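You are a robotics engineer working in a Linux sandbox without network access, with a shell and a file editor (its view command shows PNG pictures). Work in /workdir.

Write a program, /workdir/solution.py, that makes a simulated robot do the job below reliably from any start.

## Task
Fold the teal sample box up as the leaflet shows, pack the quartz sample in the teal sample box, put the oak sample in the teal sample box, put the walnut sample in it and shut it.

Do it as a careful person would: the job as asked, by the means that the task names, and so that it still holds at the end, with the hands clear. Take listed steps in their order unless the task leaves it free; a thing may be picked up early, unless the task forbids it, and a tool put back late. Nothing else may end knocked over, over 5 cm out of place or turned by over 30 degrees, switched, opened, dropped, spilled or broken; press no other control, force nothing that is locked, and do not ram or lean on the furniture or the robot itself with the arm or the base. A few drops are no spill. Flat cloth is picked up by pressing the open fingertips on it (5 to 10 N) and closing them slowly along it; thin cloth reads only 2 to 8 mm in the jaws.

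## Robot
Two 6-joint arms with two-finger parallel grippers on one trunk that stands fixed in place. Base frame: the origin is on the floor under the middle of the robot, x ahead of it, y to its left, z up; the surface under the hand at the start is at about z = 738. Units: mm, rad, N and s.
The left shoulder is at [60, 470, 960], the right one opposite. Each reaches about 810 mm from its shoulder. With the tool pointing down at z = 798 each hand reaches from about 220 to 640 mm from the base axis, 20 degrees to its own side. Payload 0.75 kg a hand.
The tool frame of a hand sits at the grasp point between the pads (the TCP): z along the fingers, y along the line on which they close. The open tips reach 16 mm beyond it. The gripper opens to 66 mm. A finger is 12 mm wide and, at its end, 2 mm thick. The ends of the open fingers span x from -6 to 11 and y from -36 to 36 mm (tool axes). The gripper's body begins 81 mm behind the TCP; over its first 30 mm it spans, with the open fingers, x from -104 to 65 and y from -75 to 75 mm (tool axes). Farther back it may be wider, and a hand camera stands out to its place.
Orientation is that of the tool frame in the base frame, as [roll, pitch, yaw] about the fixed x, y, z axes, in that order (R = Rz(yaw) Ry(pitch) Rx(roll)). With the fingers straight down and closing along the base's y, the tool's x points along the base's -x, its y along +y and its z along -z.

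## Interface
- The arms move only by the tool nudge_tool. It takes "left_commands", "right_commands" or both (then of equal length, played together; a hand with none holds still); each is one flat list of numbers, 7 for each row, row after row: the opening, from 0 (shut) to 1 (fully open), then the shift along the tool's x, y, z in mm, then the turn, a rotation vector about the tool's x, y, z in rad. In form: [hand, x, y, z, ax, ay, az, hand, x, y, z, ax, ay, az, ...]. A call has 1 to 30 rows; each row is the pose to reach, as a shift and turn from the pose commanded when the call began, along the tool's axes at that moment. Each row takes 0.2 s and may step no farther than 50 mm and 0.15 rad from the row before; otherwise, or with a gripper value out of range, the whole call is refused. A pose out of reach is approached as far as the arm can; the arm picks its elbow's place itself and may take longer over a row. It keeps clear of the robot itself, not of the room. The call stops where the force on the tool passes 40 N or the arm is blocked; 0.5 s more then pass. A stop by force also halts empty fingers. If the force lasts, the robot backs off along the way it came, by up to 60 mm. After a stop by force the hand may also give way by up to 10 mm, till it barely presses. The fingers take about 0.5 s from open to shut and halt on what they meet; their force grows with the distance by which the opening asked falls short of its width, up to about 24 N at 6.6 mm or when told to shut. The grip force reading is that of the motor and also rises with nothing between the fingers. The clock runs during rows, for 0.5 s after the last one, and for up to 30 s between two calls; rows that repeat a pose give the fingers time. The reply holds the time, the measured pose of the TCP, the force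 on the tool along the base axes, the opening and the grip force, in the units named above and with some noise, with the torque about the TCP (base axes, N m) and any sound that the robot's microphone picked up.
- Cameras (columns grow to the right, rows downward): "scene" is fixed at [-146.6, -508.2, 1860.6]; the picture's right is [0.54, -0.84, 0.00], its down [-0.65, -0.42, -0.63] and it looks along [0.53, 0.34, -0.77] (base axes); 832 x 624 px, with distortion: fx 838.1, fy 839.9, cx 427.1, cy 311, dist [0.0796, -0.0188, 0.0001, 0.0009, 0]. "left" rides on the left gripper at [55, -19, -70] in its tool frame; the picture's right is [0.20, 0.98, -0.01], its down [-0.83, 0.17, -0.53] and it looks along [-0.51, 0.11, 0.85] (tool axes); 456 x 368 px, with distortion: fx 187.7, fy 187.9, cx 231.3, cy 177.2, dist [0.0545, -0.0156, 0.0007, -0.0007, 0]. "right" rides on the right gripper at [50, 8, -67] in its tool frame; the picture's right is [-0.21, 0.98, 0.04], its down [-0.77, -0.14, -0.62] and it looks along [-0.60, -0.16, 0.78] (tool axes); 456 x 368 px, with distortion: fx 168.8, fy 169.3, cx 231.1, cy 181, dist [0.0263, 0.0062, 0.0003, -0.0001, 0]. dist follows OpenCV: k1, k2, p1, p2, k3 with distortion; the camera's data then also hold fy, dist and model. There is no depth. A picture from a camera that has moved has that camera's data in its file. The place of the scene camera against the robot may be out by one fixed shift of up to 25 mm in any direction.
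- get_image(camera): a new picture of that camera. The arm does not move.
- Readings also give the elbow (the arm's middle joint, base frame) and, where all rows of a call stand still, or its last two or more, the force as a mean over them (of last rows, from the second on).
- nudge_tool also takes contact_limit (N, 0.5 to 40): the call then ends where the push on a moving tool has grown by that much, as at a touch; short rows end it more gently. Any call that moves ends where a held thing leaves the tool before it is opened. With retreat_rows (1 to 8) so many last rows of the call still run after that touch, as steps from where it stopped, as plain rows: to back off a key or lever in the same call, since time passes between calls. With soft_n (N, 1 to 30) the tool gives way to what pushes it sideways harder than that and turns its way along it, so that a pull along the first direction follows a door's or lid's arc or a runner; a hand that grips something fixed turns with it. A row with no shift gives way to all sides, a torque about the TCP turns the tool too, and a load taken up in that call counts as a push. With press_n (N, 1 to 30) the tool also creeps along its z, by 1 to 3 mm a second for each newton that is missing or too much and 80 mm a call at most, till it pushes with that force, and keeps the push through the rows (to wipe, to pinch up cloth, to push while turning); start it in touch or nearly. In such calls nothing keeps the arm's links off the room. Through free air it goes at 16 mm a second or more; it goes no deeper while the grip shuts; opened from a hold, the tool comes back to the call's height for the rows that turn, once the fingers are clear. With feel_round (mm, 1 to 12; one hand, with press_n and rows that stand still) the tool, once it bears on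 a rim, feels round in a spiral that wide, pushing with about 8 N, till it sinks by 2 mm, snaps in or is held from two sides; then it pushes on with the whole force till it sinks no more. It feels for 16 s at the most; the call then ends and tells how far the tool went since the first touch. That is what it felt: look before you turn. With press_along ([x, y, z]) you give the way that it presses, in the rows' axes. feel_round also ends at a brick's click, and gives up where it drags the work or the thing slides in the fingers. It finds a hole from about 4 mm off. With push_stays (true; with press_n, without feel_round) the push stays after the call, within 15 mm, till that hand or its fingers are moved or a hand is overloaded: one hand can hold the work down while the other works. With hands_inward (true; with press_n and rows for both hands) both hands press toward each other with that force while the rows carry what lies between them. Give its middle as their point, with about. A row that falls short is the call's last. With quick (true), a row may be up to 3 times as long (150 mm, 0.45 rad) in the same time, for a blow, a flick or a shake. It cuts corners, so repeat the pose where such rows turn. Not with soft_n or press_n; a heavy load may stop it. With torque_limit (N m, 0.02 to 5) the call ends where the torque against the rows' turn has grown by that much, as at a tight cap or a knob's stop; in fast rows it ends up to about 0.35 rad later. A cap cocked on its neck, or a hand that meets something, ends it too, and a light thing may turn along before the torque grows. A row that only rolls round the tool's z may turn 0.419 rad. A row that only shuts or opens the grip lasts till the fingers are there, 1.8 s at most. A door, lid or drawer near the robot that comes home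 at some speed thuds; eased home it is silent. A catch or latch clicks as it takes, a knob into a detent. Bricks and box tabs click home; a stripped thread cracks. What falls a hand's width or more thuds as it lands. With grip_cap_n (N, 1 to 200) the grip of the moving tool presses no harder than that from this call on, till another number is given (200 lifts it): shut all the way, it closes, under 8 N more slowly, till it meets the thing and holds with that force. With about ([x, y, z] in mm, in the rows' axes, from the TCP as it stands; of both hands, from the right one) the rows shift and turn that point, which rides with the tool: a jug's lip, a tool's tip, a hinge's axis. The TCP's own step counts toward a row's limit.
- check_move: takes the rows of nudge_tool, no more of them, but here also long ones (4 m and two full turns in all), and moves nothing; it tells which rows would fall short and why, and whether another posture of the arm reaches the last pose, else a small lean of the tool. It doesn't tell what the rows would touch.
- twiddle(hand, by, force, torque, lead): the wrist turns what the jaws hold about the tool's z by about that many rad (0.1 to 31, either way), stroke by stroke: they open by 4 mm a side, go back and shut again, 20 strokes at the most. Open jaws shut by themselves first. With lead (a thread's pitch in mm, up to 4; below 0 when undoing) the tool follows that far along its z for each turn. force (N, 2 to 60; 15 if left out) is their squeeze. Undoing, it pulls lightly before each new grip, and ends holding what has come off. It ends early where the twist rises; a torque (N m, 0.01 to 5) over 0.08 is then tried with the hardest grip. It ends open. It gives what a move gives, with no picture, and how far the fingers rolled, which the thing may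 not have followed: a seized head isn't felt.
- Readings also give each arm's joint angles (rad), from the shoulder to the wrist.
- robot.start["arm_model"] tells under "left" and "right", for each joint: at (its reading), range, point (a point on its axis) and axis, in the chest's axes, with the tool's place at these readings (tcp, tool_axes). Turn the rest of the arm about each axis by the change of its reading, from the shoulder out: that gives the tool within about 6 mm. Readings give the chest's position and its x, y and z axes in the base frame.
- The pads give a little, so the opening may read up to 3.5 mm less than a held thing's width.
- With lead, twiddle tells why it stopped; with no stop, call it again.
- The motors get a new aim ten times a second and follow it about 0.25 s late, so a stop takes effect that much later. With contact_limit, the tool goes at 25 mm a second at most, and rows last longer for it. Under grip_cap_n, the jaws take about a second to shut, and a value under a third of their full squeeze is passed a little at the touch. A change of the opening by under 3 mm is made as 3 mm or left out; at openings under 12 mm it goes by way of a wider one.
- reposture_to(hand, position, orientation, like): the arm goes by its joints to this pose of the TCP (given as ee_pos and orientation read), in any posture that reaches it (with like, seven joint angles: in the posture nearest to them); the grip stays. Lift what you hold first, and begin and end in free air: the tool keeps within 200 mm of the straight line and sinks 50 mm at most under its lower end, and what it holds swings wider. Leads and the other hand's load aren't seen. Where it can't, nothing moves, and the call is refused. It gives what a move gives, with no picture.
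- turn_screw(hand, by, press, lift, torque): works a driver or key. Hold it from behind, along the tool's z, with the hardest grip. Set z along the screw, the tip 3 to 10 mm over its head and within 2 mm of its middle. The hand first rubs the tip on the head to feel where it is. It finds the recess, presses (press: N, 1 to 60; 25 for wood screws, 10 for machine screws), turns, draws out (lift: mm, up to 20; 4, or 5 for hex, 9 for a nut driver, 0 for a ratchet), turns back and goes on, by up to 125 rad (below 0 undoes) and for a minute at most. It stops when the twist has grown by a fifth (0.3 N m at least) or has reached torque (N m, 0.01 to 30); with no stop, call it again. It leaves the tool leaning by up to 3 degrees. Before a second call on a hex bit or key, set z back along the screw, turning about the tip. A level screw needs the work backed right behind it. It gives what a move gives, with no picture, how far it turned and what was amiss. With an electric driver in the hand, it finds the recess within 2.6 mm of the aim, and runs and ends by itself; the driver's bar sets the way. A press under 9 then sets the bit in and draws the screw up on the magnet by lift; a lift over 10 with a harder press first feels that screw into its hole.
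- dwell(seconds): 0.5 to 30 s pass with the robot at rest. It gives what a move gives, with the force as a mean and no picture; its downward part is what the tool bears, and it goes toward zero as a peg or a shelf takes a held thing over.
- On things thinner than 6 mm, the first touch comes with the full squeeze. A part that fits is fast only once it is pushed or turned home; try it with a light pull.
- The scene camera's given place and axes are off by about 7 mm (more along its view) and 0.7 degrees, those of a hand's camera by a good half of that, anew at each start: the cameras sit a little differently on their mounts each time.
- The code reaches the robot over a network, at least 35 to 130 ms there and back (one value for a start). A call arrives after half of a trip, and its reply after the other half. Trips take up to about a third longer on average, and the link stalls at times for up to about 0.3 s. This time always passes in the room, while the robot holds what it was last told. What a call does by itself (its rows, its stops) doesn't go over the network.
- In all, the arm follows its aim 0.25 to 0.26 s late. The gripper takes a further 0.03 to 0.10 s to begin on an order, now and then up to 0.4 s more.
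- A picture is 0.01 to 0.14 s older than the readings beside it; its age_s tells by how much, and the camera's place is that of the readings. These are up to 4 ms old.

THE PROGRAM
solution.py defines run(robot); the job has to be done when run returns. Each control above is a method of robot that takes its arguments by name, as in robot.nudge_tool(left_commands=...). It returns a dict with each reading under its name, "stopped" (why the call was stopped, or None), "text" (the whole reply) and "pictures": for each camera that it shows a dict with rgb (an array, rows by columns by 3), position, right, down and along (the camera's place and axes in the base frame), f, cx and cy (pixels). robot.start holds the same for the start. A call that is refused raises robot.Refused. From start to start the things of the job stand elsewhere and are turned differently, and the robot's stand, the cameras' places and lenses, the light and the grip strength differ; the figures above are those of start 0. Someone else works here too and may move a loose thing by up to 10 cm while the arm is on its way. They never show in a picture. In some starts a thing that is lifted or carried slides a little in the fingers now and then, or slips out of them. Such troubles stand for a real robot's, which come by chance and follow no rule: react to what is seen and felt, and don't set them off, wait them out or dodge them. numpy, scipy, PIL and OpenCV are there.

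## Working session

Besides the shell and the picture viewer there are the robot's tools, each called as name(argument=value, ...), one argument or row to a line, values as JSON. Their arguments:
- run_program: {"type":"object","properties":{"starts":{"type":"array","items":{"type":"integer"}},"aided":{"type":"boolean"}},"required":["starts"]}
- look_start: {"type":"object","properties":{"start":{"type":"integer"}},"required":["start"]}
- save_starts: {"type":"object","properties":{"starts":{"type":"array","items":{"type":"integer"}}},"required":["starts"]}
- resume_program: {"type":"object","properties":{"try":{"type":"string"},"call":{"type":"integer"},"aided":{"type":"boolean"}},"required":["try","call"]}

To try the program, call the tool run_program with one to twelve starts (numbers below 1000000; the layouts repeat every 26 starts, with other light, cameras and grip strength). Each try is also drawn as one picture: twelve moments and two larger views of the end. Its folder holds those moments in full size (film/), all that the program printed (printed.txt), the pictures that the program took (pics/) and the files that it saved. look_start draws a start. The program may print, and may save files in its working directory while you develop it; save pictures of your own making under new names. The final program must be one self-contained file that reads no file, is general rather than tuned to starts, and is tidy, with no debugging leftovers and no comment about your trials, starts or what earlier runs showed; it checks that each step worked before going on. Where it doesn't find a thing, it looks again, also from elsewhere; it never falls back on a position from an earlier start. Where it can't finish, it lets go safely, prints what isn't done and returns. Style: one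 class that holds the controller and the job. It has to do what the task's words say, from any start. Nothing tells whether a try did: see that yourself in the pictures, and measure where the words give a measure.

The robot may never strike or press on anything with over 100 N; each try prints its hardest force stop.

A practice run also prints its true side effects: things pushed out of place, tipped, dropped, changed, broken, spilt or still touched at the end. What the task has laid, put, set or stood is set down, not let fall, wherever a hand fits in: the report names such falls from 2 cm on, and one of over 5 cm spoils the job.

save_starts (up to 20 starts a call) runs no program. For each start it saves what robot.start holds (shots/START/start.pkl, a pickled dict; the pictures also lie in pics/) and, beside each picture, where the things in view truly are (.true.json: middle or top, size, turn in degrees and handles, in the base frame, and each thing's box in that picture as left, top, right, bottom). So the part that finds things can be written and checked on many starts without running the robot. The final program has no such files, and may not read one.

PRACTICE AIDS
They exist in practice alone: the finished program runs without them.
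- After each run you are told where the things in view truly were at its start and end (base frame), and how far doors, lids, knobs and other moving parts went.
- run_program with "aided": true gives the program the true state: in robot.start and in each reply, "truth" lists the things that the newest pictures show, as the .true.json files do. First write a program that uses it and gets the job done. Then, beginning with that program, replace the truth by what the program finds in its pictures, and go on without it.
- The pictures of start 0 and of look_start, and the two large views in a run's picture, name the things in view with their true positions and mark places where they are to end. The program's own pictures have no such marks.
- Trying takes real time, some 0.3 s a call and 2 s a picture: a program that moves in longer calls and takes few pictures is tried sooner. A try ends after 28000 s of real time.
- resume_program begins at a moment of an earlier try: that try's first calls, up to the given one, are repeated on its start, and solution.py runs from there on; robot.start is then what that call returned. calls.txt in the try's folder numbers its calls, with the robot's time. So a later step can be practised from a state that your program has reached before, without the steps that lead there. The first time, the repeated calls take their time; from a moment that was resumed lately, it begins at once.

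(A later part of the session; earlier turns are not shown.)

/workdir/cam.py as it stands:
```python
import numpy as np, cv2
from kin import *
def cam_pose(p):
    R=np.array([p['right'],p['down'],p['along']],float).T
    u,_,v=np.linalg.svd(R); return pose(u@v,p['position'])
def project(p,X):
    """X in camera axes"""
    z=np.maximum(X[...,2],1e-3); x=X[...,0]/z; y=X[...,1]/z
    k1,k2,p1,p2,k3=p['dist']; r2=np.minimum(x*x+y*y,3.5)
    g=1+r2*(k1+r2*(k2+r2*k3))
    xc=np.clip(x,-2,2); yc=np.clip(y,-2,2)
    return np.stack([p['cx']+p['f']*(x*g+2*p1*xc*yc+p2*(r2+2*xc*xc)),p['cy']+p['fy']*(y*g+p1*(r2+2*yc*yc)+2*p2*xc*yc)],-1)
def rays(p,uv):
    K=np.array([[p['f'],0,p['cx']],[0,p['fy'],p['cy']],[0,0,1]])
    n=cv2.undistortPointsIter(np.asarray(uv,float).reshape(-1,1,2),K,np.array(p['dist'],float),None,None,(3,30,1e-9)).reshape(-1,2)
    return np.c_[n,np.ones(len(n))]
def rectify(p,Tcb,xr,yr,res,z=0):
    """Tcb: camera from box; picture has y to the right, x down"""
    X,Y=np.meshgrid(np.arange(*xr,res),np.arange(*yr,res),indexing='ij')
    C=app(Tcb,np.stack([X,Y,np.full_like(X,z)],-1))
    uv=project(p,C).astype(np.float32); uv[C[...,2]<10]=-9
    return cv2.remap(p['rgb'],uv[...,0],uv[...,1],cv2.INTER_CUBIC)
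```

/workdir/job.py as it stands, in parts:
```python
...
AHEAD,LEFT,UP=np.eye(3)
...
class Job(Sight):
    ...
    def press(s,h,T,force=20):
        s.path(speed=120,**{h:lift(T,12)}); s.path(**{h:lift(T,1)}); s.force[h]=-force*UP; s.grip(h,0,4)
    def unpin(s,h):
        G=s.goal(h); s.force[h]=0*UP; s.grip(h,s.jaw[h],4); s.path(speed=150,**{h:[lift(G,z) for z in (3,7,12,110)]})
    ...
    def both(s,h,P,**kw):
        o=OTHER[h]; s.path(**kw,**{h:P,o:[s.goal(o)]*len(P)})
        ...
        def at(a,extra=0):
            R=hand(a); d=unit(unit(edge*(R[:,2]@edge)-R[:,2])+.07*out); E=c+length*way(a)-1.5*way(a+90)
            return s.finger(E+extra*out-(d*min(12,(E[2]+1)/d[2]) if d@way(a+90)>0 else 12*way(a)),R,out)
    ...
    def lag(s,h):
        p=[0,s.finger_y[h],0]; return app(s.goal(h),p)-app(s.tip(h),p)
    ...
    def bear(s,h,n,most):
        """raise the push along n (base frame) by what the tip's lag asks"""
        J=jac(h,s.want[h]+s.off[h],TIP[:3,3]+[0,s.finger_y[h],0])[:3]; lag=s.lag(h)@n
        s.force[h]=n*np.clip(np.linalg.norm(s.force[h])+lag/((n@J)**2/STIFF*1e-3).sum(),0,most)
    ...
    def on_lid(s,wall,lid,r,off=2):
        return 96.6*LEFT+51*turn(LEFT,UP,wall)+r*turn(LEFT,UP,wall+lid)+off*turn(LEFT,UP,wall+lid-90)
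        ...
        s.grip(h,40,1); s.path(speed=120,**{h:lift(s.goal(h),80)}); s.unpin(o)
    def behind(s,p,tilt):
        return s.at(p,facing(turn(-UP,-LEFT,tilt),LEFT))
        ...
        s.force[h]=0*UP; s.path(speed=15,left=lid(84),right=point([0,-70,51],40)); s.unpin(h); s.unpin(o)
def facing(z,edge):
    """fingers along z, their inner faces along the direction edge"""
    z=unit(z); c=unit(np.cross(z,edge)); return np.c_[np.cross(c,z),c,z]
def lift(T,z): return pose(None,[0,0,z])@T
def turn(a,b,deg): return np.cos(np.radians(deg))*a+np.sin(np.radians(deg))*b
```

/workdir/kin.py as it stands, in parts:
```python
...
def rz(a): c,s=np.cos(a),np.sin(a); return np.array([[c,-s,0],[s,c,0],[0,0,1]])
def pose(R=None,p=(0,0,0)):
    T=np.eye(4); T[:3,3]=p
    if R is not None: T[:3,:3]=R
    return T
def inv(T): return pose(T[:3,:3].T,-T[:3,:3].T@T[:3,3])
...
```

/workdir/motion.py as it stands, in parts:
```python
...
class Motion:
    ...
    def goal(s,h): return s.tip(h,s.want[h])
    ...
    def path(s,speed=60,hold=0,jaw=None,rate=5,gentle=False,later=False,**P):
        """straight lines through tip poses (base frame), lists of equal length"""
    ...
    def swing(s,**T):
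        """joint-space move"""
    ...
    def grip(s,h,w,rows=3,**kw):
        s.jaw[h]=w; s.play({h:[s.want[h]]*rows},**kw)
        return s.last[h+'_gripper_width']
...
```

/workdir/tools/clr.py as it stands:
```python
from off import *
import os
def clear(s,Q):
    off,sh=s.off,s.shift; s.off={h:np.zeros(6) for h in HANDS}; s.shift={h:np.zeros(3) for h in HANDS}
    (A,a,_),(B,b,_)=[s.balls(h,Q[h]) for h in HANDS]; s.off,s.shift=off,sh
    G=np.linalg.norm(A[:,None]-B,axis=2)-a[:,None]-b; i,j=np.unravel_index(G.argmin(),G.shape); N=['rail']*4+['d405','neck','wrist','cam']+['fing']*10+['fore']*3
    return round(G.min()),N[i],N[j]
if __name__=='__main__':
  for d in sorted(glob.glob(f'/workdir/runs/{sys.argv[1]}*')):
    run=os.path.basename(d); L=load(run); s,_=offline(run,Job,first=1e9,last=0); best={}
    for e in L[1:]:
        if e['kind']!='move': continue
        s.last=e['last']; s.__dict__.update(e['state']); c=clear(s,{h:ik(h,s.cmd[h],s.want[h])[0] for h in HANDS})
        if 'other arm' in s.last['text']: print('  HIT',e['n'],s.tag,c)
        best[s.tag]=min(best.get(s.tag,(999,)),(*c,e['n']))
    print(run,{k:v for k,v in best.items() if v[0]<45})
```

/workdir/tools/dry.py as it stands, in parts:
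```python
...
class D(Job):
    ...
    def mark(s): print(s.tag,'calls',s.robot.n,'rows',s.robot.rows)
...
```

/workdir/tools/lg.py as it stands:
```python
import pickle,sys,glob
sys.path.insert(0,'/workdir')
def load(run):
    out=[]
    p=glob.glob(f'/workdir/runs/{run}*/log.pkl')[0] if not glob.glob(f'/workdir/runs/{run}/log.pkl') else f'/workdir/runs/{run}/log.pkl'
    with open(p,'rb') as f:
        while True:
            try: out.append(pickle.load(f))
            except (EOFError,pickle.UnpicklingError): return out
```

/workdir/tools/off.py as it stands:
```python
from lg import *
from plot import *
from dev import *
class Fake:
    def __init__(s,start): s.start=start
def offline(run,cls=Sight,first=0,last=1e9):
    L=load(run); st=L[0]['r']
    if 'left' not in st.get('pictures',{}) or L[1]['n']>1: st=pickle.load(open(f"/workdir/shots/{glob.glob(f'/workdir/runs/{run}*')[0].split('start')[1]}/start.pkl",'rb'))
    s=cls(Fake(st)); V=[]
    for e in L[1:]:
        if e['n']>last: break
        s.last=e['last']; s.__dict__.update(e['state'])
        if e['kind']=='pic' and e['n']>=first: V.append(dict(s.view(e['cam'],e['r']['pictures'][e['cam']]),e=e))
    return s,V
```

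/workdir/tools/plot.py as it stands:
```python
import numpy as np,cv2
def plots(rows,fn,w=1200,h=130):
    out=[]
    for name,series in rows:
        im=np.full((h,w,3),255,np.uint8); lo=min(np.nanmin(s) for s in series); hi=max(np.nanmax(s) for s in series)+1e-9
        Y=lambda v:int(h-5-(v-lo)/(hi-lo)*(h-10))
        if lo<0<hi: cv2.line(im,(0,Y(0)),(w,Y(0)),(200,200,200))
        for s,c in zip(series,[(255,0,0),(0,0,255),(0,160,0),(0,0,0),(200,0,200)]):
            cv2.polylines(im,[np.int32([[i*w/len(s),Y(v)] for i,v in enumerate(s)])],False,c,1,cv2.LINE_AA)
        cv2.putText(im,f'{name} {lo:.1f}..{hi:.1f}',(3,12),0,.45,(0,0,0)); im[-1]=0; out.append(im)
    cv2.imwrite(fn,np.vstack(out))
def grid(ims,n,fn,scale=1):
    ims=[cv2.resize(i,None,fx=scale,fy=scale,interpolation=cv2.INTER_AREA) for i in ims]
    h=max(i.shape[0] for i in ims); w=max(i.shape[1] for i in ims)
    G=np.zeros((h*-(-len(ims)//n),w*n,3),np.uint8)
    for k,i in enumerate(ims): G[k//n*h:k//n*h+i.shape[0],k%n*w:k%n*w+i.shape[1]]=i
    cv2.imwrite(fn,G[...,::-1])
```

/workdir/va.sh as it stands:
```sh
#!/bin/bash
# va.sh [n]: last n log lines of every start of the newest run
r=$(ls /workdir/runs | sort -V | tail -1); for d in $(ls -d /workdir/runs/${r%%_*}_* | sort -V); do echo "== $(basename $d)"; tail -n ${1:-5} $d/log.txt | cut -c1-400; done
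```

```bash
cd /workdir && ./va.sh 36 | cut -c1-200
```

```text
== 078_start37
469 shut R(-2 -82 56.3|-2 0 0|w0 F6 4 -6)
470 shut R(-2 -82 52.9|-2 0 -3|w0 F1 0 -14)
471 shut L(-1 274 109.2|-1 0 -1|w50 F3 -3 -4)
472 shut L(1 199 173.2|1 1 2|w50 F2 -3 -1) lid=7
473 shut L(1 147 172.0|1 0 0|w50 F6 -8 -6) lid=9
474 shut L(2 98 158.2|2 0 -1|w50 F5 -7 -5) lid=11
475 shut L(5 64 139.8|5 2 0|w50 F5 -9 -4) lid=20 bw=90
476 shut L(0 42 131.0|0 -2 1|w50 F4 -10 -6) lid=36
477 shut L(-1 26 117.5|-1 -2 0|w50 F1 -5 -7) lid=48
478 shut L(-1 15 102.8|-1 -2 0|w50 F1 -4 -7) lid=60
479 shut L(-3 13 102.4|-3 -4 -1|w50 F4 -8 -6) R(1 -81 53.9|1 1 -2|w0 F4 2 -2) by=-2
480 shut R(0 -135 70.8|0 0 1|w0 F-4 -3 -1)
481 shut L(-4 3 83.7|-4 -4 0|w50 F-2 1 -4) R(1 -121 110.6|1 -1 1|w0 F-1 0 2) lid=72 bx=-2
482 shut R(1 -99 102.0|1 1 -2|w0 F2 2 -3)
483 shut L(-5 4 81.8|-5 -3 -2|w50 F3 -5 -4) R(1 -97 96.3|1 0 -2|w0 F3 2 -4)
484 shut L(-6 4 80.1|-6 -3 -4|w50 F7 -13 -6) R(0 -90 90.8|0 3 -2|w0 F2 3 -4) lid=75 by=3
485 shut L(-8 4 79.2|-8 -4 -5|w50 F4 -9 -7) R(-5 -79 87.8|-5 8 -1|w0 F3 4 -6) flap=59 lid=77 bx=-5 by=11
486 shut L(-11 2 77.0|-11 -6 -7|w50 F1 -4 -5) R(-8 -65 87.6|-8 15 1|w0 F4 5 -4) lid=80 by=18 byaw=-2
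487 shut R(0 -75 86.2|0 5 0|w0 F3 2 -5)
488 shut R(1 -76 86.1|1 4 -1|w0 F2 1 -4)
489 shut
490 shut L(-11 0 72.7|-11 -6 -6|w50 F4 -8 -9) R(2 -82 75.7|2 1 -2|w0 F3 2 -6)
491 shut L(-11 -1 67.9|-11 -6 -6|w50 F4 -8 -5) R(3 -83 67.2|3 1 -1|w0 F0 -1 -3) lid=84
492 shut L(-12 -3 65.3|-12 -7 -4|w50 F1 -2 -7) R(3 -84 57.4|3 0 -1|w0 F0 0 -4) flap=50
493 shut R(2 -110 111.0|2 0 1|w0 F4 4 -7)
494 shut L(-12 -6 61.9|-12 -8 2|w50 F1 -2 -10) R(1 -110 110.7|1 0 1|w0 F5 5 -5) lid=87 flap=35
495 shut L(-12 -6 60.5|-12 -8 1|w50 F2 -4 -10) R(2 -69 61.4|2 1 1|w0 F4 4 -7) flap=26
496 shut L(1 0 66.5|1 -2 4|w50 F-7 12 5) R(3 -68 57.2|3 2 6|w0 F9 7 -15) flap=0 lid=91
497 shut
498 shut L(-2 2 174.1|-2 0 1|w50 F-4 8 6)
499 shut
500 shut R(1 -69 160.7|1 1 0|w0 F-2 -2 3) flap=20 lid=64
501 shut L(-16 134 270.6|4 -21 -9|w66 F-1 1 -2) R(-16 -92 151.8|4 3 2|w66 F-1 -1 -0) flap=32 lid=55 by=17
502 shut L(-20 156 280.1|0 1 0|w66 F0 1 -1) R(-19 -96 150.4|1 -1 0|w66 F-1 -1 3)
   fold {'fw': 89, 'wt': 91, 'iw': 88, 'bw': 51, 'lid': 55, 'flap': 32, 'Ls': 90, 'Lfe': 90, 'Lbe': 90, 'Lw': 90, 'Rs': 90, 'Rfe': 90, 'Rbe': 90, 'Rw': 96} box [421.7 -77.6 744.9] -0.4
505 MARK
```

```bash
cd /workdir && python3 - <<'E'
s=open('job.py').read()
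a=s.index("    def behind"); b=s.index("def facing")
s=s[:a]+'''    def astride(s,p,lean,w=0):
        """fingers that close across the box's cross creases; one tip at p, the other w farther toward the lid"""
        return s.at(p+w/2*turn(LEFT,UP,lean),facing(turn(-UP,LEFT,lean),-AHEAD))
    def stand_lid(s,pin):
        h,o='left','right'; start=s.on_lid(s.fold['bw'],s.fold['lid'],150,25); lean=-min(70,40+.4*start[2]); s.jaw={h:0.,o:0.}
        s.path(speed=150,left=lift(s.goal(h),s.box[2,3]+280-s.goal(h)[2,3])); s.swing(**{o:lift(pin,70),h:s.astride([0,380,240],lean)}); s.press(o,pin,14)
        s.path(speed=120,left=[s.astride([0,380,start[2]],lean),s.astride(start,lean)])
        for c in ((45,20,150),(60,20,130),(75,22,100),(90,22,70)):
            if c[0]+c[1]>s.fold['bw']+s.fold['lid']: s.path(left=s.astride(s.on_lid(*c),-70))
    def raise_back(s):
        s.tag='bw'; s.stand_lid(s.at([0,-25,3],facing([.1,.45,-1],-AHEAD)))
        s.path(speed=100,left=[s.astride(p,-70) for p in ((0,200,90),(0,340,120),(0,340,260),(0,200,280))]); s.unpin('right')
    def shut_lid(s):
        h,o='left','right'; s.tag='shut'; s.stand_lid(s.astride([0,-82,55],60)); back=s.box[:3,1]; way=lambda a:turn(LEFT,UP,90+a)
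        s.force[h]=-2*back-2*UP; s.path(speed=40,left=[s.astride(s.on_lid(90,a,r),lean) for a,r,lean in ((35,62,-60),(48,55,-45),(60,52,-25))])
        s.path(left=s.astride(s.on_lid(90,61,52),-20,60),jaw={h:60}); s.path(speed=40,left=s.astride(s.on_lid(90,62,52),-37,60))
        s.force={h:-2*UP,o:0*UP}; s.both(o,[s.goal(o)],hold=2); s.path(right=[s.astride([0,-90,60],60),s.astride([0,-150,75],55)])
        def pinch(a,f,up=0,**kw):
            top=s.on_lid(90,a,158); d=top-(s.on_lid(90,a,183,0)+25*way(a+f)+2*way(a+f-90)); w=np.linalg.norm(d)
            s.both(o,[s.astride(top+up*UP,np.degrees(np.arctan2(d[2],d[1])),-w)],jaw={o:w},**kw)
        f=s.fold['flap']; s.path(speed=120,right=s.astride([0,-150,190],10)); pinch(62,f-25,35); pinch(72,f-25,speed=30); pinch(72,f,speed=20); squeeze=0; s.mark()
        for a,b in ((72,f+10),(72,.5*f+55),(72,98),(72,104),(72,104),(72,104),(75,104),(77,104),(80,102)):
            squeeze=np.clip(squeeze+.12*(b-f)+.13*(s.lag(o)-s.lag(h))@back,0,14); f=b
            s.force={h:-squeeze*back-2*UP,o:squeeze*(back-.15*UP)}; pinch(a,b,speed=20,hold=1)
        s.force={h:-2*UP,o:0*UP}; s.both(o,[s.astride(s.on_lid(90,80,158),0,55)],jaw={o:55},rate=3); s.unpin(h)
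        s.path(speed=15,right=s.astride(s.on_lid(90,90,158,1),0,55))
        for k in range(3): s.bear(o,-UP,15); s.grip(o,55,2)
        s.unpin(o)
'''+s[b:]
open('job.py','w').write(s)
E
cd tools; python3 dry.py | tail -4
```

```text
bw calls 296 rows 2115
shut calls 315 rows 2252
shut calls 334 rows 2351
{'': (175, 'rail', 'rail', 0), 'Ls': (16, 'fing', 'fing', 10), 'preRs': (125, 'rail', 'cam', 29), 'Rs': (20, 'cam', 'fing', 53), 'Rfe': (28, 'cam', 'rail', 68), 'Lfe': (15, 'cam', 'rail', 78), 'fw': (38, 'cam', 'fing', 99), 'roll': (12, 'fing', 'cam', 146), 'Rbe': (27, 'rail', 'cam', 152), 'Lbe': (18, 'rail', 'cam', 162), 'bring': (137, 'rail', 'rail', 168), 'preRw': (227, 'cam', 'cam', 187), 'Rw': (16, 'fing', 'cam', 199), 'preLw': (228, 'cam', 'cam', 210), 'Lw': (5, 'rail', 'd405', 243), 'flap': (29, 'fing', 'cam', 260), 'lift': (21, 'd405', 'wrist', 273), 'bw': (68, 'fing', 'rail', 290), 'shut': (1, 'fing', 'rail', 326)}
```

```bash
cd /workdir && sed -i 's/158),0,55)/158),0,-55)/; s/158,1),0,55)/158,1),0,-55)/' job.py && cd tools && python3 dry.py | tail -1 | grep -o "'shut.*"
```

```text
'shut': (52, 'fing', 'rail', 326)}
```

resume_program(
  try="077_start37",
  call=464,
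  aided=true,
)

```text
start 37: the program ran to its end; ended at 942 s after 41 calls; force stops 0; side effects: none; picture: runs/079_start37/film.png
truly, at the start (base frame, mm): teal sample box middle [414.0, 24.0, 746.0], turned 7.0 degrees; quartz sample middle [491.0, -227.0, 755.0], turned 35.0 degrees; teal sample box inside top [414.0, 26.0, 748.0], turned 7.0 degrees; oak sample middle [398.0, -386.0, 755.0], turned -1.0 degrees; walnut sample middle [335.0, -280.0, 755.0], turned 46.0 degrees; teal sample box left side middle [298.0, 10.0, 746.0], turned to 0.0 degrees (shut 90.0, open 0.0); teal sample box left front ear middle [313.0, -111.0, 746.0], turned to -0.0 degrees (shut 90.0, open 0.0); teal sample box left back ear middle [283.0, 131.0, 746.0], turned to 0.0 degrees (shut 90.0, open 0.0); teal sample box front wall middle [429.0, -97.0, 746.0], turned to -0.0 degrees (shut 90.0, open 0.0); teal sample box back wall middle [399.0, 146.0, 746.0], turned to -0.0 degrees (shut 90.0, open 0.0); teal sample box wall top middle [433.0, -126.0, 746.0], turned to -0.0 degrees (shut 90.0, open 0.0); teal sample box right side middle [531.0, 39.0, 746.0], turned to 0.0 degrees (shut 90.0, open 0.0); teal sample box inner wall middle [436.0, -154.0, 746.0], turned to 0.0 degrees (shut 90.0, open 0.0); teal sample box right front ear middle [546.0, -83.0, 746.0], turned to -0.0 degrees (shut 90.0, open 0.0); teal sample box right back ear middle [516.0, 160.0, 746.0], turned to 0.0 degrees (shut 90.0, open 0.0); teal sample box left lid wing middle [278.0, 252.0, 746.0], turned to 0.0 degrees (shut 90.0, open 0.0)
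truly, at the end (base frame, mm): quartz sample middle [503.0, -218.0, 755.0], turned 2.0 degrees; teal sample box inside top [424.0, -93.0, 748.0], turned 1.0 degrees; oak sample middle [398.0, -386.0, 755.0], turned -1.0 degrees; walnut sample middle [335.0, -280.0, 755.0], turned 46.0 degrees; teal sample box wall top middle [426.0, -188.0, 797.0], turned to 91.2 degrees (shut 90.0, open 0.0); teal sample box front wall middle [426.0, -191.0, 772.0], turned to 89.4 degrees (shut 90.0, open 0.0); teal sample box inner wall middle [426.0, -184.0, 772.0], turned to 88.0 degrees (shut 90.0, open 0.0); teal sample box lid flap middle [426.0, -180.0, 771.0], turned to 85.9 degrees (shut 90.0, open 0.0); teal sample box lid middle [424.0, -88.0, 795.0], turned to 93.9 degrees (shut 90.0, open 0.0); teal sample box left lid wing middle [337.0, -92.0, 774.0], turned to 89.5 degrees (shut 90.0, open 0.0); teal sample box left side middle [333.0, -96.0, 772.0], turned to 89.9 degrees (shut 90.0, open 0.0); teal sample box right lid wing middle [509.0, -89.0, 775.0], turned to 96.1 degrees (shut 90.0, open 0.0); teal sample box right side middle [516.0, -93.0, 772.0], turned to 90.0 degrees (shut 90.0, open 0.0); teal sample box back wall middle [423.0, 3.0, 772.0], turned to 87.6 degrees (shut 90.0, open 0.0); leaflet middle [737.0, -33.0, 877.0], turned -91.0 degrees
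truly, parts that move: teal sample box left side turns from 90 (shut) to 0 (open) degrees: 0 at the start, 0 to 89.9 on the way, 89.9 at the end; teal sample box left front ear turns from 90 (shut) to 0 (open) degrees: -0 at the start, -0 to -0 on the way, -0 at the end; teal sample box left back ear turns from 90 (shut) to 0 (open) degrees: 0 at the start, 0 to 91.4 on the way, 89.5 at the end; teal sample box front wall turns from 90 (shut) to 0 (open) degrees: -0 at the start, -0 to 90.2 on the way, 89.4 at the end; teal sample box back wall turns from 90 (shut) to 0 (open) degrees: -0 at the start, -0 to 90.5 on the way, 87.6 at the end; teal sample box wall top turns from 90 (shut) to 0 (open) degrees: -0 at the start, -0 to 91.2 on the way, 91.2 at the end; teal sample box right side turns from 90 (shut) to 0 (open) degrees: 0 at the start, 0 to 90 on the way, 90 at the end; teal sample box inner wall turns from 90 (shut) to 0 (open) degrees: 0 at the start, 0 to 88.2 on the way, 88 at the end
```

```bash
cd /workdir && ./va.sh 42 | cut -c1-200
```

```text
== 079_start37
restored [-0.1  0.1  0. ] [-0.1 -0.2 -0.1]
465 shut L(-20 153 281.2|0 -1 1|w0 F-3 4 2) R(-21 -96 150.5|0 0 1|w66 F-1 -1 1) wt=91 fw=89 iw=88 flap=57 Ls=90 Rs=90 Lw=90 lid=5 Rw=97 Lbe=91 Rbe=90
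466 shut L(-1 380 241.9|-1 0 2|w0 F2 0 -1) R(-1 -81 124.3|-1 1 -1|w0 F0 -1 -1) bw=31
467 shut R(0 -82 66.8|0 0 0|w0 F3 3 -4)
468 shut R(0 -82 56.3|0 0 0|w0 F4 3 -4)
469 shut R(0 -82 52.6|0 0 -3|w0 F-1 -1 -13)
470 shut L(-1 273 94.0|-1 -3 0|w0 F2 -1 -2)
471 shut L(2 199 172.7|2 1 2|w0 F5 -7 -4) lid=7 bw=55
472 shut L(2 147 170.9|2 1 -1|w0 F6 -9 -4) lid=9 bw=68
473 shut L(2 100 147.8|2 0 -1|w0 F4 -7 -4) bw=82
474 shut L(5 76 117.0|5 4 0|w0 F5 -9 -6) lid=18 bw=90
475 shut L(-2 50 80.2|-2 -3 1|w0 F0 -1 -8) lid=59
476 shut L(-3 75 71.1|-3 -5 3|w60 F-1 2 -3)
477 shut L(-1 73 63.2|-1 -3 4|w60 F5 -9 -4)
478 shut L(-1 73 62.8|-1 -3 4|w60 F2 -2 -4) R(1 -82 53.2|1 0 -3|w0 F1 1 -2)
479 shut R(1 -149 73.9|1 1 -1|w0 F-5 -4 5)
480 shut R(1 -150 188.2|1 0 -2|w0 F-2 -1 -2)
481 shut R(1 -66 165.9|1 0 -1|w49 F0 0 1)
482 shut L(0 74 62.1|0 -1 3|w60 F2 -3 -5) R(1 -77 104.1|1 1 1|w49 F0 0 -4) lid=71
483 shut R(3 -75 97.8|3 0 0|w46 F1 1 -2)
483 MARK
484 shut L(0 75 61.5|0 -1 2|w60 F1 -3 -2) R(1 -74 97.1|1 0 1|w43 F1 1 2) flap=62
485 shut R(0 -70 94.0|0 2 0|w40 F0 2 4) flap=82
486 shut L(0 75 61.0|0 0 2|w60 F-2 0 3) R(0 -65 94.6|0 3 2|w35 F1 4 -1) flap=101
487 shut R(-1 -65 92.0|-1 2 0|w35 F1 4 -2) flap=104 lid=74
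488 shut
489 shut R(-1 -65 92.1|-1 2 0|w35 F1 4 -4)
490 shut L(0 76 60.6|0 0 2|w60 F-1 -1 0) R(-1 -67 83.4|-1 2 0|w35 F3 5 -4) lid=77
491 shut R(-1 -70 76.0|-1 1 -2|w35 F2 4 -1) flap=100 lid=80
492 shut R(0 -70 67.3|0 1 -2|w35 F3 4 -1) lid=83
493 shut L(-1 76 60.6|-1 0 1|w60 F-1 2 0) R(1 -85 81.2|1 1 1|w56 F1 1 -4) flap=91 bw=87 lid=85
494 shut L(0 76 60.6|0 0 1|w60 F-1 2 3)
495 shut L(3 73 169.5|3 -2 0|w60 F-2 3 2)
496 shut L(3 73 170.7|3 -2 2|w60 F-2 2 2) R(0 -89 50.4|0 0 -2|w56 F0 1 -9) flap=86 lid=94
497 shut
498 shut
499 shut
500 shut
501 shut R(1 -88 164.3|1 1 2|w56 F1 1 2) Lbe=90
502 shut L(-20 156 279.9|0 1 0|w66 F-2 2 1) R(-20 -95 149.6|0 0 0|w66 F-1 -1 -2)
   fold {'fw': 89, 'wt': 91, 'iw': 88, 'bw': 88, 'lid': 94, 'flap': 86, 'Ls': 90, 'Lfe': 90, 'Lbe': 90, 'Lw': 90, 'Rs': 90, 'Rfe': 90, 'Rbe': 90, 'Rw': 96} box [424.9 -94.8 744.9] 1.0
505 MARK
```

```bash
cd /workdir && sed -i 's/s.on_lid(90,90,158,1)/s.on_lid(90,90,158,3.5)/' job.py && ls shots/0 shots/0/pics && python3 - <<'E'
import json,glob,numpy as np,pickle
P=pickle.load(open('/workdir/shots/poses.pkl','rb'))
for k in range(26):
    T={}
    for f in glob.glob(f'/workdir/shots/{k}/pics/*.true.json'):
        d=json.load(open(f)); d=d if isinstance(d,list) else d.get('things',d)
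        for t in d: T.setdefault(t['name'],dict(t,c=''))['c']+=f.split('_')[-1][0]
    if k==0: print([n for n in T if 'teal' not in n]); print(T['oak sample'],T['leaflet'])
    o=f'{k:2d} box {P[k][0][0]:.0f},{P[k][0][1]:.0f},{np.degrees(P[k][1]):.0f} '
    for n in ('quartz','oak','walnut'):
        t=T.get(n+' sample')
        if t:
            c=np.array(t['centre']); d=c[:2]-[60,-470]; y=t.get('yaw',t.get('turn'))
            o+=f'| {c[0]:.0f},{c[1]:.0f} r{np.hypot(*d):.0f} a{(y-np.degrees(np.arctan2(d[1],d[0]))+90)%180-90:.0f} {t["c"]} '
        else: o+='| - '
    print(o)
E
```

```text
shots/0:
pics
start.pkl

shots/0/pics:
000_left.json
000_left.png
000_left.true.json
000_right.json
000_right.png
000_right.true.json
000_scene.json
000_scene.png
000_scene.true.json
['quartz sample', 'oak sample', 'walnut sample']Traceback (most recent call last):
  File "<stdin>", line 8, in <module>
KeyError: 'leaflet'
```

```bash
cd /workdir && cat > tools/smp.py <<'E'
import json,glob,numpy as np,pickle,sys
def things(k):
    T={}
    for f in glob.glob(f'/workdir/shots/{k}/pics/*.true.json'):
        d=json.load(open(f)); d=d if isinstance(d,list) else d.get('things',d)
        for t in d: T.setdefault(t['name'],dict(t,c=''))['c']+=f.split('_')[-1][0]
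    return T
if __name__=='__main__':
  for k in map(int,sys.argv[1:]):
    T=things(k); b=T.get('teal sample box',{'centre':[0,0]})
    if k==0: print(T['oak sample'])
    o=f'{k:2d} box {b["centre"][0]:.0f},{b["centre"][1]:.0f},{b.get("yaw",b.get("turn"))} '
    for n in ('quartz','oak','walnut'):
        t=T.get(n+' sample')
        if t:
            c=np.array(t['centre']); d=c[:2]-[60,-470]; y=t.get('yaw',t.get('turn'))
            o+=f'| {c[0]:.0f},{c[1]:.0f} r{np.hypot(*d):.0f} a{(y-np.degrees(np.arctan2(d[1],d[0]))+90)%180-90:.0f} {t["c"]} '
        else: o+='| - '
    print(o,[n for n in T if 'sample' not in n])
E
python3 tools/smp.py $(seq 0 25)
```

```text
{'name': 'oak sample', 'centre': [687.0, -310.0, 748.0], 'size': [80.0, 48.0, 20.0], 'yaw': -41.0, 'tilt': 0, 'foot_top_z': [738.0, 758.0], 'box': [585, 337, 640, 377], 'c': 'srl'}
 0 box 460,-36,7.0 | 502,-336 r462 a2 srl | 687,-310 r647 a-55 srl | 656,-417 r598 a8 srl  []
 1 box 433,4,10.0 | 353,-285 r347 a-35 srl | 490,-388 r438 a-76 srl | 369,-420 r313 a60 srl  []
 2 box 435,-33,48.0 | 605,-239 r592 a15 srl | 492,-299 r465 a41 srl | 658,-313 r618 a-33 srl  []
 3 box 519,-188,-6.0 | 475,-613 r439 a34 srl | 483,-448 r424 a16 srl | 234,-670 r265 a68 srl  []
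 4 box 482,263,14.0 | 331,-45 r504 a-46 srl | 589,-24 r692 a37 srl | 511,-15 r641 a18 srl  []
 5 box 494,5,-6.0 | 489,-242 r486 a-30 srl | 513,-360 r466 a48 srl | 320,-214 r365 a-22 srl  []
 6 box 369,203,-6.0 | 591,-80 r659 a73 srl | 416,-92 r519 a23 srl | 296,-22 r506 a-64 srl  []
 7 box 410,69,-1.0 | 298,-182 r374 a-89 srl | 412,-208 r439 a29 srl | 506,-194 r524 a6 srl  []
 8 box 415,82,21.0 | 358,-282 r352 a16 srl | 549,-238 r541 a-53 srl | 670,-224 r658 a-55 srl  []
 9 box 357,150,-9.0 | 579,-69 r656 a44 srl | 455,-96 r544 a21 srl | 298,-151 r398 a31 srl  []
10 box 355,171,-8.0 | 505,-158 r543 a-35 srl | 399,-270 r394 a84 srl | 355,-81 r488 a13 srl  []
11 box 417,-75,7.0 | 493,-327 r456 a17 srl | 401,-486 r341 a2 srl | 338,-379 r293 a28 srl  []
12 box 490,8,21.0 | 359,-254 r369 a-13 srl | 351,-396 r300 a65 srl | 507,-323 r471 a-49 srl  []
13 box 505,19,14.0 | 489,-251 r482 a-42 srl | 608,-325 r567 a7 srl | 516,-404 r461 a-77 srl  []
14 box 483,48,4.0 | 368,-377 r322 a-14 srl | 543,-375 r492 a-0 srl | 451,-249 r449 a-8 srl  []
15 box 390,80,13.0 | 610,-264 r587 a67 srl | 498,-247 r492 a28 srl | 402,-392 r351 a21 srl  []
16 box 502,-64,7.0 | 539,-488 r479 a4 srl | 594,-328 r553 a40 srl | 464,-345 r423 a3 srl  []
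17 box 470,83,10.0 | 472,-200 r493 a23 srl | 359,-159 r431 a-16 srl | 662,-185 r666 a-39 srl  []
18 box 385,243,8.0 | 294,-35 r494 a67 srl | 416,-1 r589 a51 srl | 487,-112 r557 a-41 srl  []
19 box 288,-67,15.0 | 581,-213 r581 a-5 srl | 245,-330 r232 a-56 srl | 474,-443 r415 a23 srl  []
20 box 333,156,16.0 | 247,-259 r282 a50 srl | 504,-229 r505 a31 srl | 451,-125 r521 a33 srl  []
21 box 386,209,-1.0 | 457,-66 r566 a-26 srl | 288,-40 r487 a-56 srl | 358,-208 r397 a-12 srl  []
22 box 416,58,-4.0 | 339,-228 r369 a-2 srl | 338,-345 r305 a77 srl | 443,-193 r473 a-48 srl  []
23 box 488,191,11.0 | 618,-176 r631 a58 srl | 592,-64 r669 a-27 srl | 443,-203 r467 a-6 srl  []
24 box 436,84,32.0 | 502,-195 r521 a30 srl | 346,-200 r393 a-74 srl | 564,-283 r538 a-86 srl  []
25 box 440,156,-18.0 | 384,-132 r468 a-62 srl | 527,-258 r513 a-43 srl | 363,-217 r395 a-85 srl  []
```

save_starts(
  starts=[26,28,31,32,35,38,39,40,44,47,49,50,52,65,66,70,73,75,78,91],
)

```text
shots/26: start.pkl, pics/000_scene.true.json, pics/000_right.true.json, pics/000_left.true.json
shots/28: start.pkl, pics/000_scene.true.json, pics/000_right.true.json, pics/000_left.true.json
shots/31: start.pkl, pics/000_scene.true.json, pics/000_right.true.json, pics/000_left.true.json
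shots/32: start.pkl, pics/000_scene.true.json, pics/000_right.true.json, pics/000_left.true.json
shots/35: start.pkl, pics/000_scene.true.json, pics/000_right.true.json, pics/000_left.true.json
shots/38: start.pkl, pics/000_scene.true.json, pics/000_right.true.json, pics/000_left.true.json
shots/39: start.pkl, pics/000_scene.true.json, pics/000_right.true.json, pics/000_left.true.json
shots/40: start.pkl, pics/000_scene.true.json, pics/000_right.true.json, pics/000_left.true.json
shots/44: start.pkl, pics/000_scene.true.json, pics/000_right.true.json, pics/000_left.true.json
shots/47: start.pkl, pics/000_scene.true.json, pics/000_right.true.json, pics/000_left.true.json
shots/49: start.pkl, pics/000_scene.true.json, pics/000_right.true.json, pics/000_left.true.json
shots/50: start.pkl, pics/000_scene.true.json, pics/000_right.true.json, pics/000_left.true.json
shots/52: start.pkl, pics/000_scene.true.json, pics/000_right.true.json, pics/000_left.true.json
shots/65: start.pkl, pics/000_scene.true.json, pics/000_right.true.json, pics/000_left.true.json
shots/66: start.pkl, pics/000_scene.true.json, pics/000_right.true.json, pics/000_left.true.json
shots/70: start.pkl, pics/000_scene.true.json, pics/000_right.true.json, pics/000_left.true.json
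shots/73: start.pkl, pics/000_scene.true.json, pics/000_right.true.json, pics/000_left.true.json
shots/75: start.pkl, pics/000_scene.true.json, pics/000_right.true.json, pics/000_left.true.json
shots/78: start.pkl, pics/000_scene.true.json, pics/000_right.true.json, pics/000_left.true.json
shots/91: start.pkl, pics/000_scene.true.json, pics/000_right.true.json, pics/000_left.true.json
```

```bash
cd /workdir && python3 tools/smp.py 26 52 78 28 31 32 35 38 39 65 91 40 66 44 70 47 73 49 75 50
```

```text
26 box 460,-35,7.0 | 503,-336 r463 a2 srl | 687,-310 r647 a-55 srl | 656,-416 r598 a8 srl  []
52 box 457,114,7.0 | 500,-186 r524 a-14 srl | 684,-160 r697 a-67 srl | 654,-267 r628 a-6 srl  []
78 box 460,-36,7.0 | 502,-336 r462 a2 srl | 687,-310 r647 a-55 srl | 656,-417 r598 a8 srl  []
28 box 376,113,48.0 | 546,-92 r616 a0 srl | 433,-152 r490 a23 srl | 598,-167 r617 a-47 srl  []
31 box 494,5,-6.0 | 489,-242 r486 a-30 srl | 513,-360 r466 a48 srl | 320,-214 r365 a-22 srl  []
32 box 369,203,-6.0 | 591,-80 r659 a73 srl | 416,-92 r519 a23 srl | 296,-22 r506 a-64 srl  []
35 box 336,-99,-9.0 | 558,-318 r521 a65 srl | 434,-345 r394 a46 srl | 277,-400 r228 a66 srl  []
38 box 497,108,21.0 | 366,-155 r439 a-23 srl | 358,-296 r345 a49 srl | 514,-223 r517 a-60 srl  []
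39 box 505,19,14.0 | 489,-251 r482 a-42 srl | 608,-325 r567 a7 srl | 516,-404 r461 a-77 srl  []
65 box 505,19,14.0 | 489,-251 r482 a-42 srl | 608,-325 r567 a7 srl | 516,-404 r461 a-77 srl  []
91 box 505,19,14.0 | 489,-251 r482 a-42 srl | 608,-325 r567 a7 srl | 516,-404 r461 a-77 srl  []
40 box 483,48,4.0 | 368,-377 r322 a-14 srl | 543,-375 r492 a-0 srl | 451,-249 r449 a-8 srl  []
66 box 483,48,4.0 | 368,-377 r322 a-14 srl | 543,-375 r492 a-0 srl | 451,-249 r449 a-8 srl  []
44 box 496,49,8.0 | 404,-229 r420 a-86 srl | 526,-196 r541 a74 srl | 597,-307 r561 a-18 srl  []
70 box 448,-4,8.0 | 357,-282 r352 a-83 srl | 478,-249 r473 a76 srl | 550,-360 r502 a-14 srl  []
47 box 448,64,-1.0 | 519,-212 r527 a-9 srl | 349,-186 r405 a-39 srl | 420,-354 r378 a11 srl  []
73 box 501,18,-1.0 | 572,-258 r554 a-2 srl | 403,-232 r417 a-29 srl | 474,-400 r420 a19 srl  []
49 box 448,38,11.0 | 577,-329 r536 a71 srl | 552,-217 r553 a-17 srl | 403,-356 r361 a11 srl  []
75 box 488,191,11.0 | 618,-176 r631 a58 srl | 592,-64 r669 a-27 srl | 443,-203 r467 a-6 srl  []
50 box 470,239,32.0 | 536,-40 r641 a20 srl | 379,-46 r531 a-84 srl | 598,-129 r637 a82 srl  []
```

```bash
cd /workdir/tools && cat > s1.py <<'E'
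from lg import *
from plot import *
from cam import *
from smp import things
ims=[]
for k in map(int,sys.argv[2:]):
    r=pickle.load(open(f'/workdir/shots/{k}/start.pkl','rb')); p=r['pictures'][sys.argv[1]]; T=things(k)
    for n in ('quartz','oak','walnut'):
        t=T[n+' sample']; B=pose(rz(np.radians(t['yaw'])),t['centre'])
        ims.append(rectify(p,inv(cam_pose(p))@B,(-75,75),(-60,60),1,10))
grid(ims,12,'/workdir/pics/a.png',1)
E
python3 s1.py scene $(seq 0 19)
```

```text
(no output)
```

View /workdir/pics/a.png

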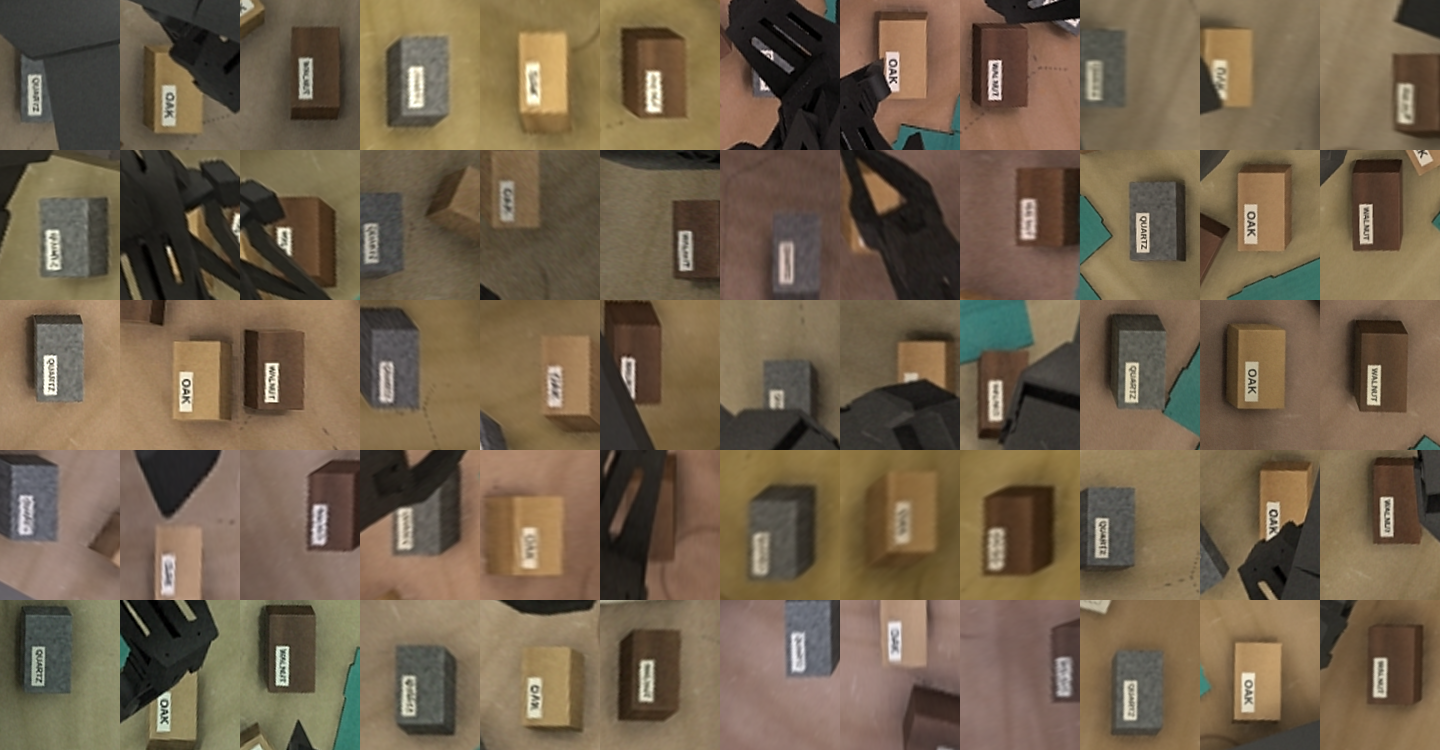

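```bash
cd /workdir/tools && cat plot.py | tail -12; cat > s2.py <<'E'
from lg import *
from plot import *
ims=[]
for run,ns in (('077_start37',(215,297,464)),('079',(505,))):
    L=load(run)
    for n in ns:
        E=[e for e in L[1:] if e['kind']=='pic' and e['n']<=n][-3:]
        for e in E:
            im=e['r']['pictures'][e['cam']]['rgb']; ims.append(cv2.resize(im,(490,368),interpolation=cv2.INTER_AREA))
grid(ims,3,'/workdir/pics/a.png',1)
E
python3 s2.py
```

```text
        Y=lambda v:int(h-5-(v-lo)/(hi-lo)*(h-10))
        if lo<0<hi: cv2.line(im,(0,Y(0)),(w,Y(0)),(200,200,200))
        for s,c in zip(series,[(255,0,0),(0,0,255),(0,160,0),(0,0,0),(200,0,200)]):
            cv2.polylines(im,[np.int32([[i*w/len(s),Y(v)] for i,v in enumerate(s)])],False,c,1,cv2.LINE_AA)
        cv2.putText(im,f'{name} {lo:.1f}..{hi:.1f}',(3,12),0,.45,(0,0,0)); im[-1]=0; out.append(im)
    cv2.imwrite(fn,np.vstack(out))
def grid(ims,n,fn,scale=1):
    ims=[cv2.resize(i,None,fx=scale,fy=scale,interpolation=cv2.INTER_AREA) for i in ims]
    h=max(i.shape[0] for i in ims); w=max(i.shape[1] for i in ims)
    G=np.zeros((h*-(-len(ims)//n),w*n,3),np.uint8)
    for k,i in enumerate(ims): G[k//n*h:k//n*h+i.shape[0],k%n*w:k%n*w+i.shape[1]]=i
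    cv2.imwrite(fn,G[...,::-1])
```

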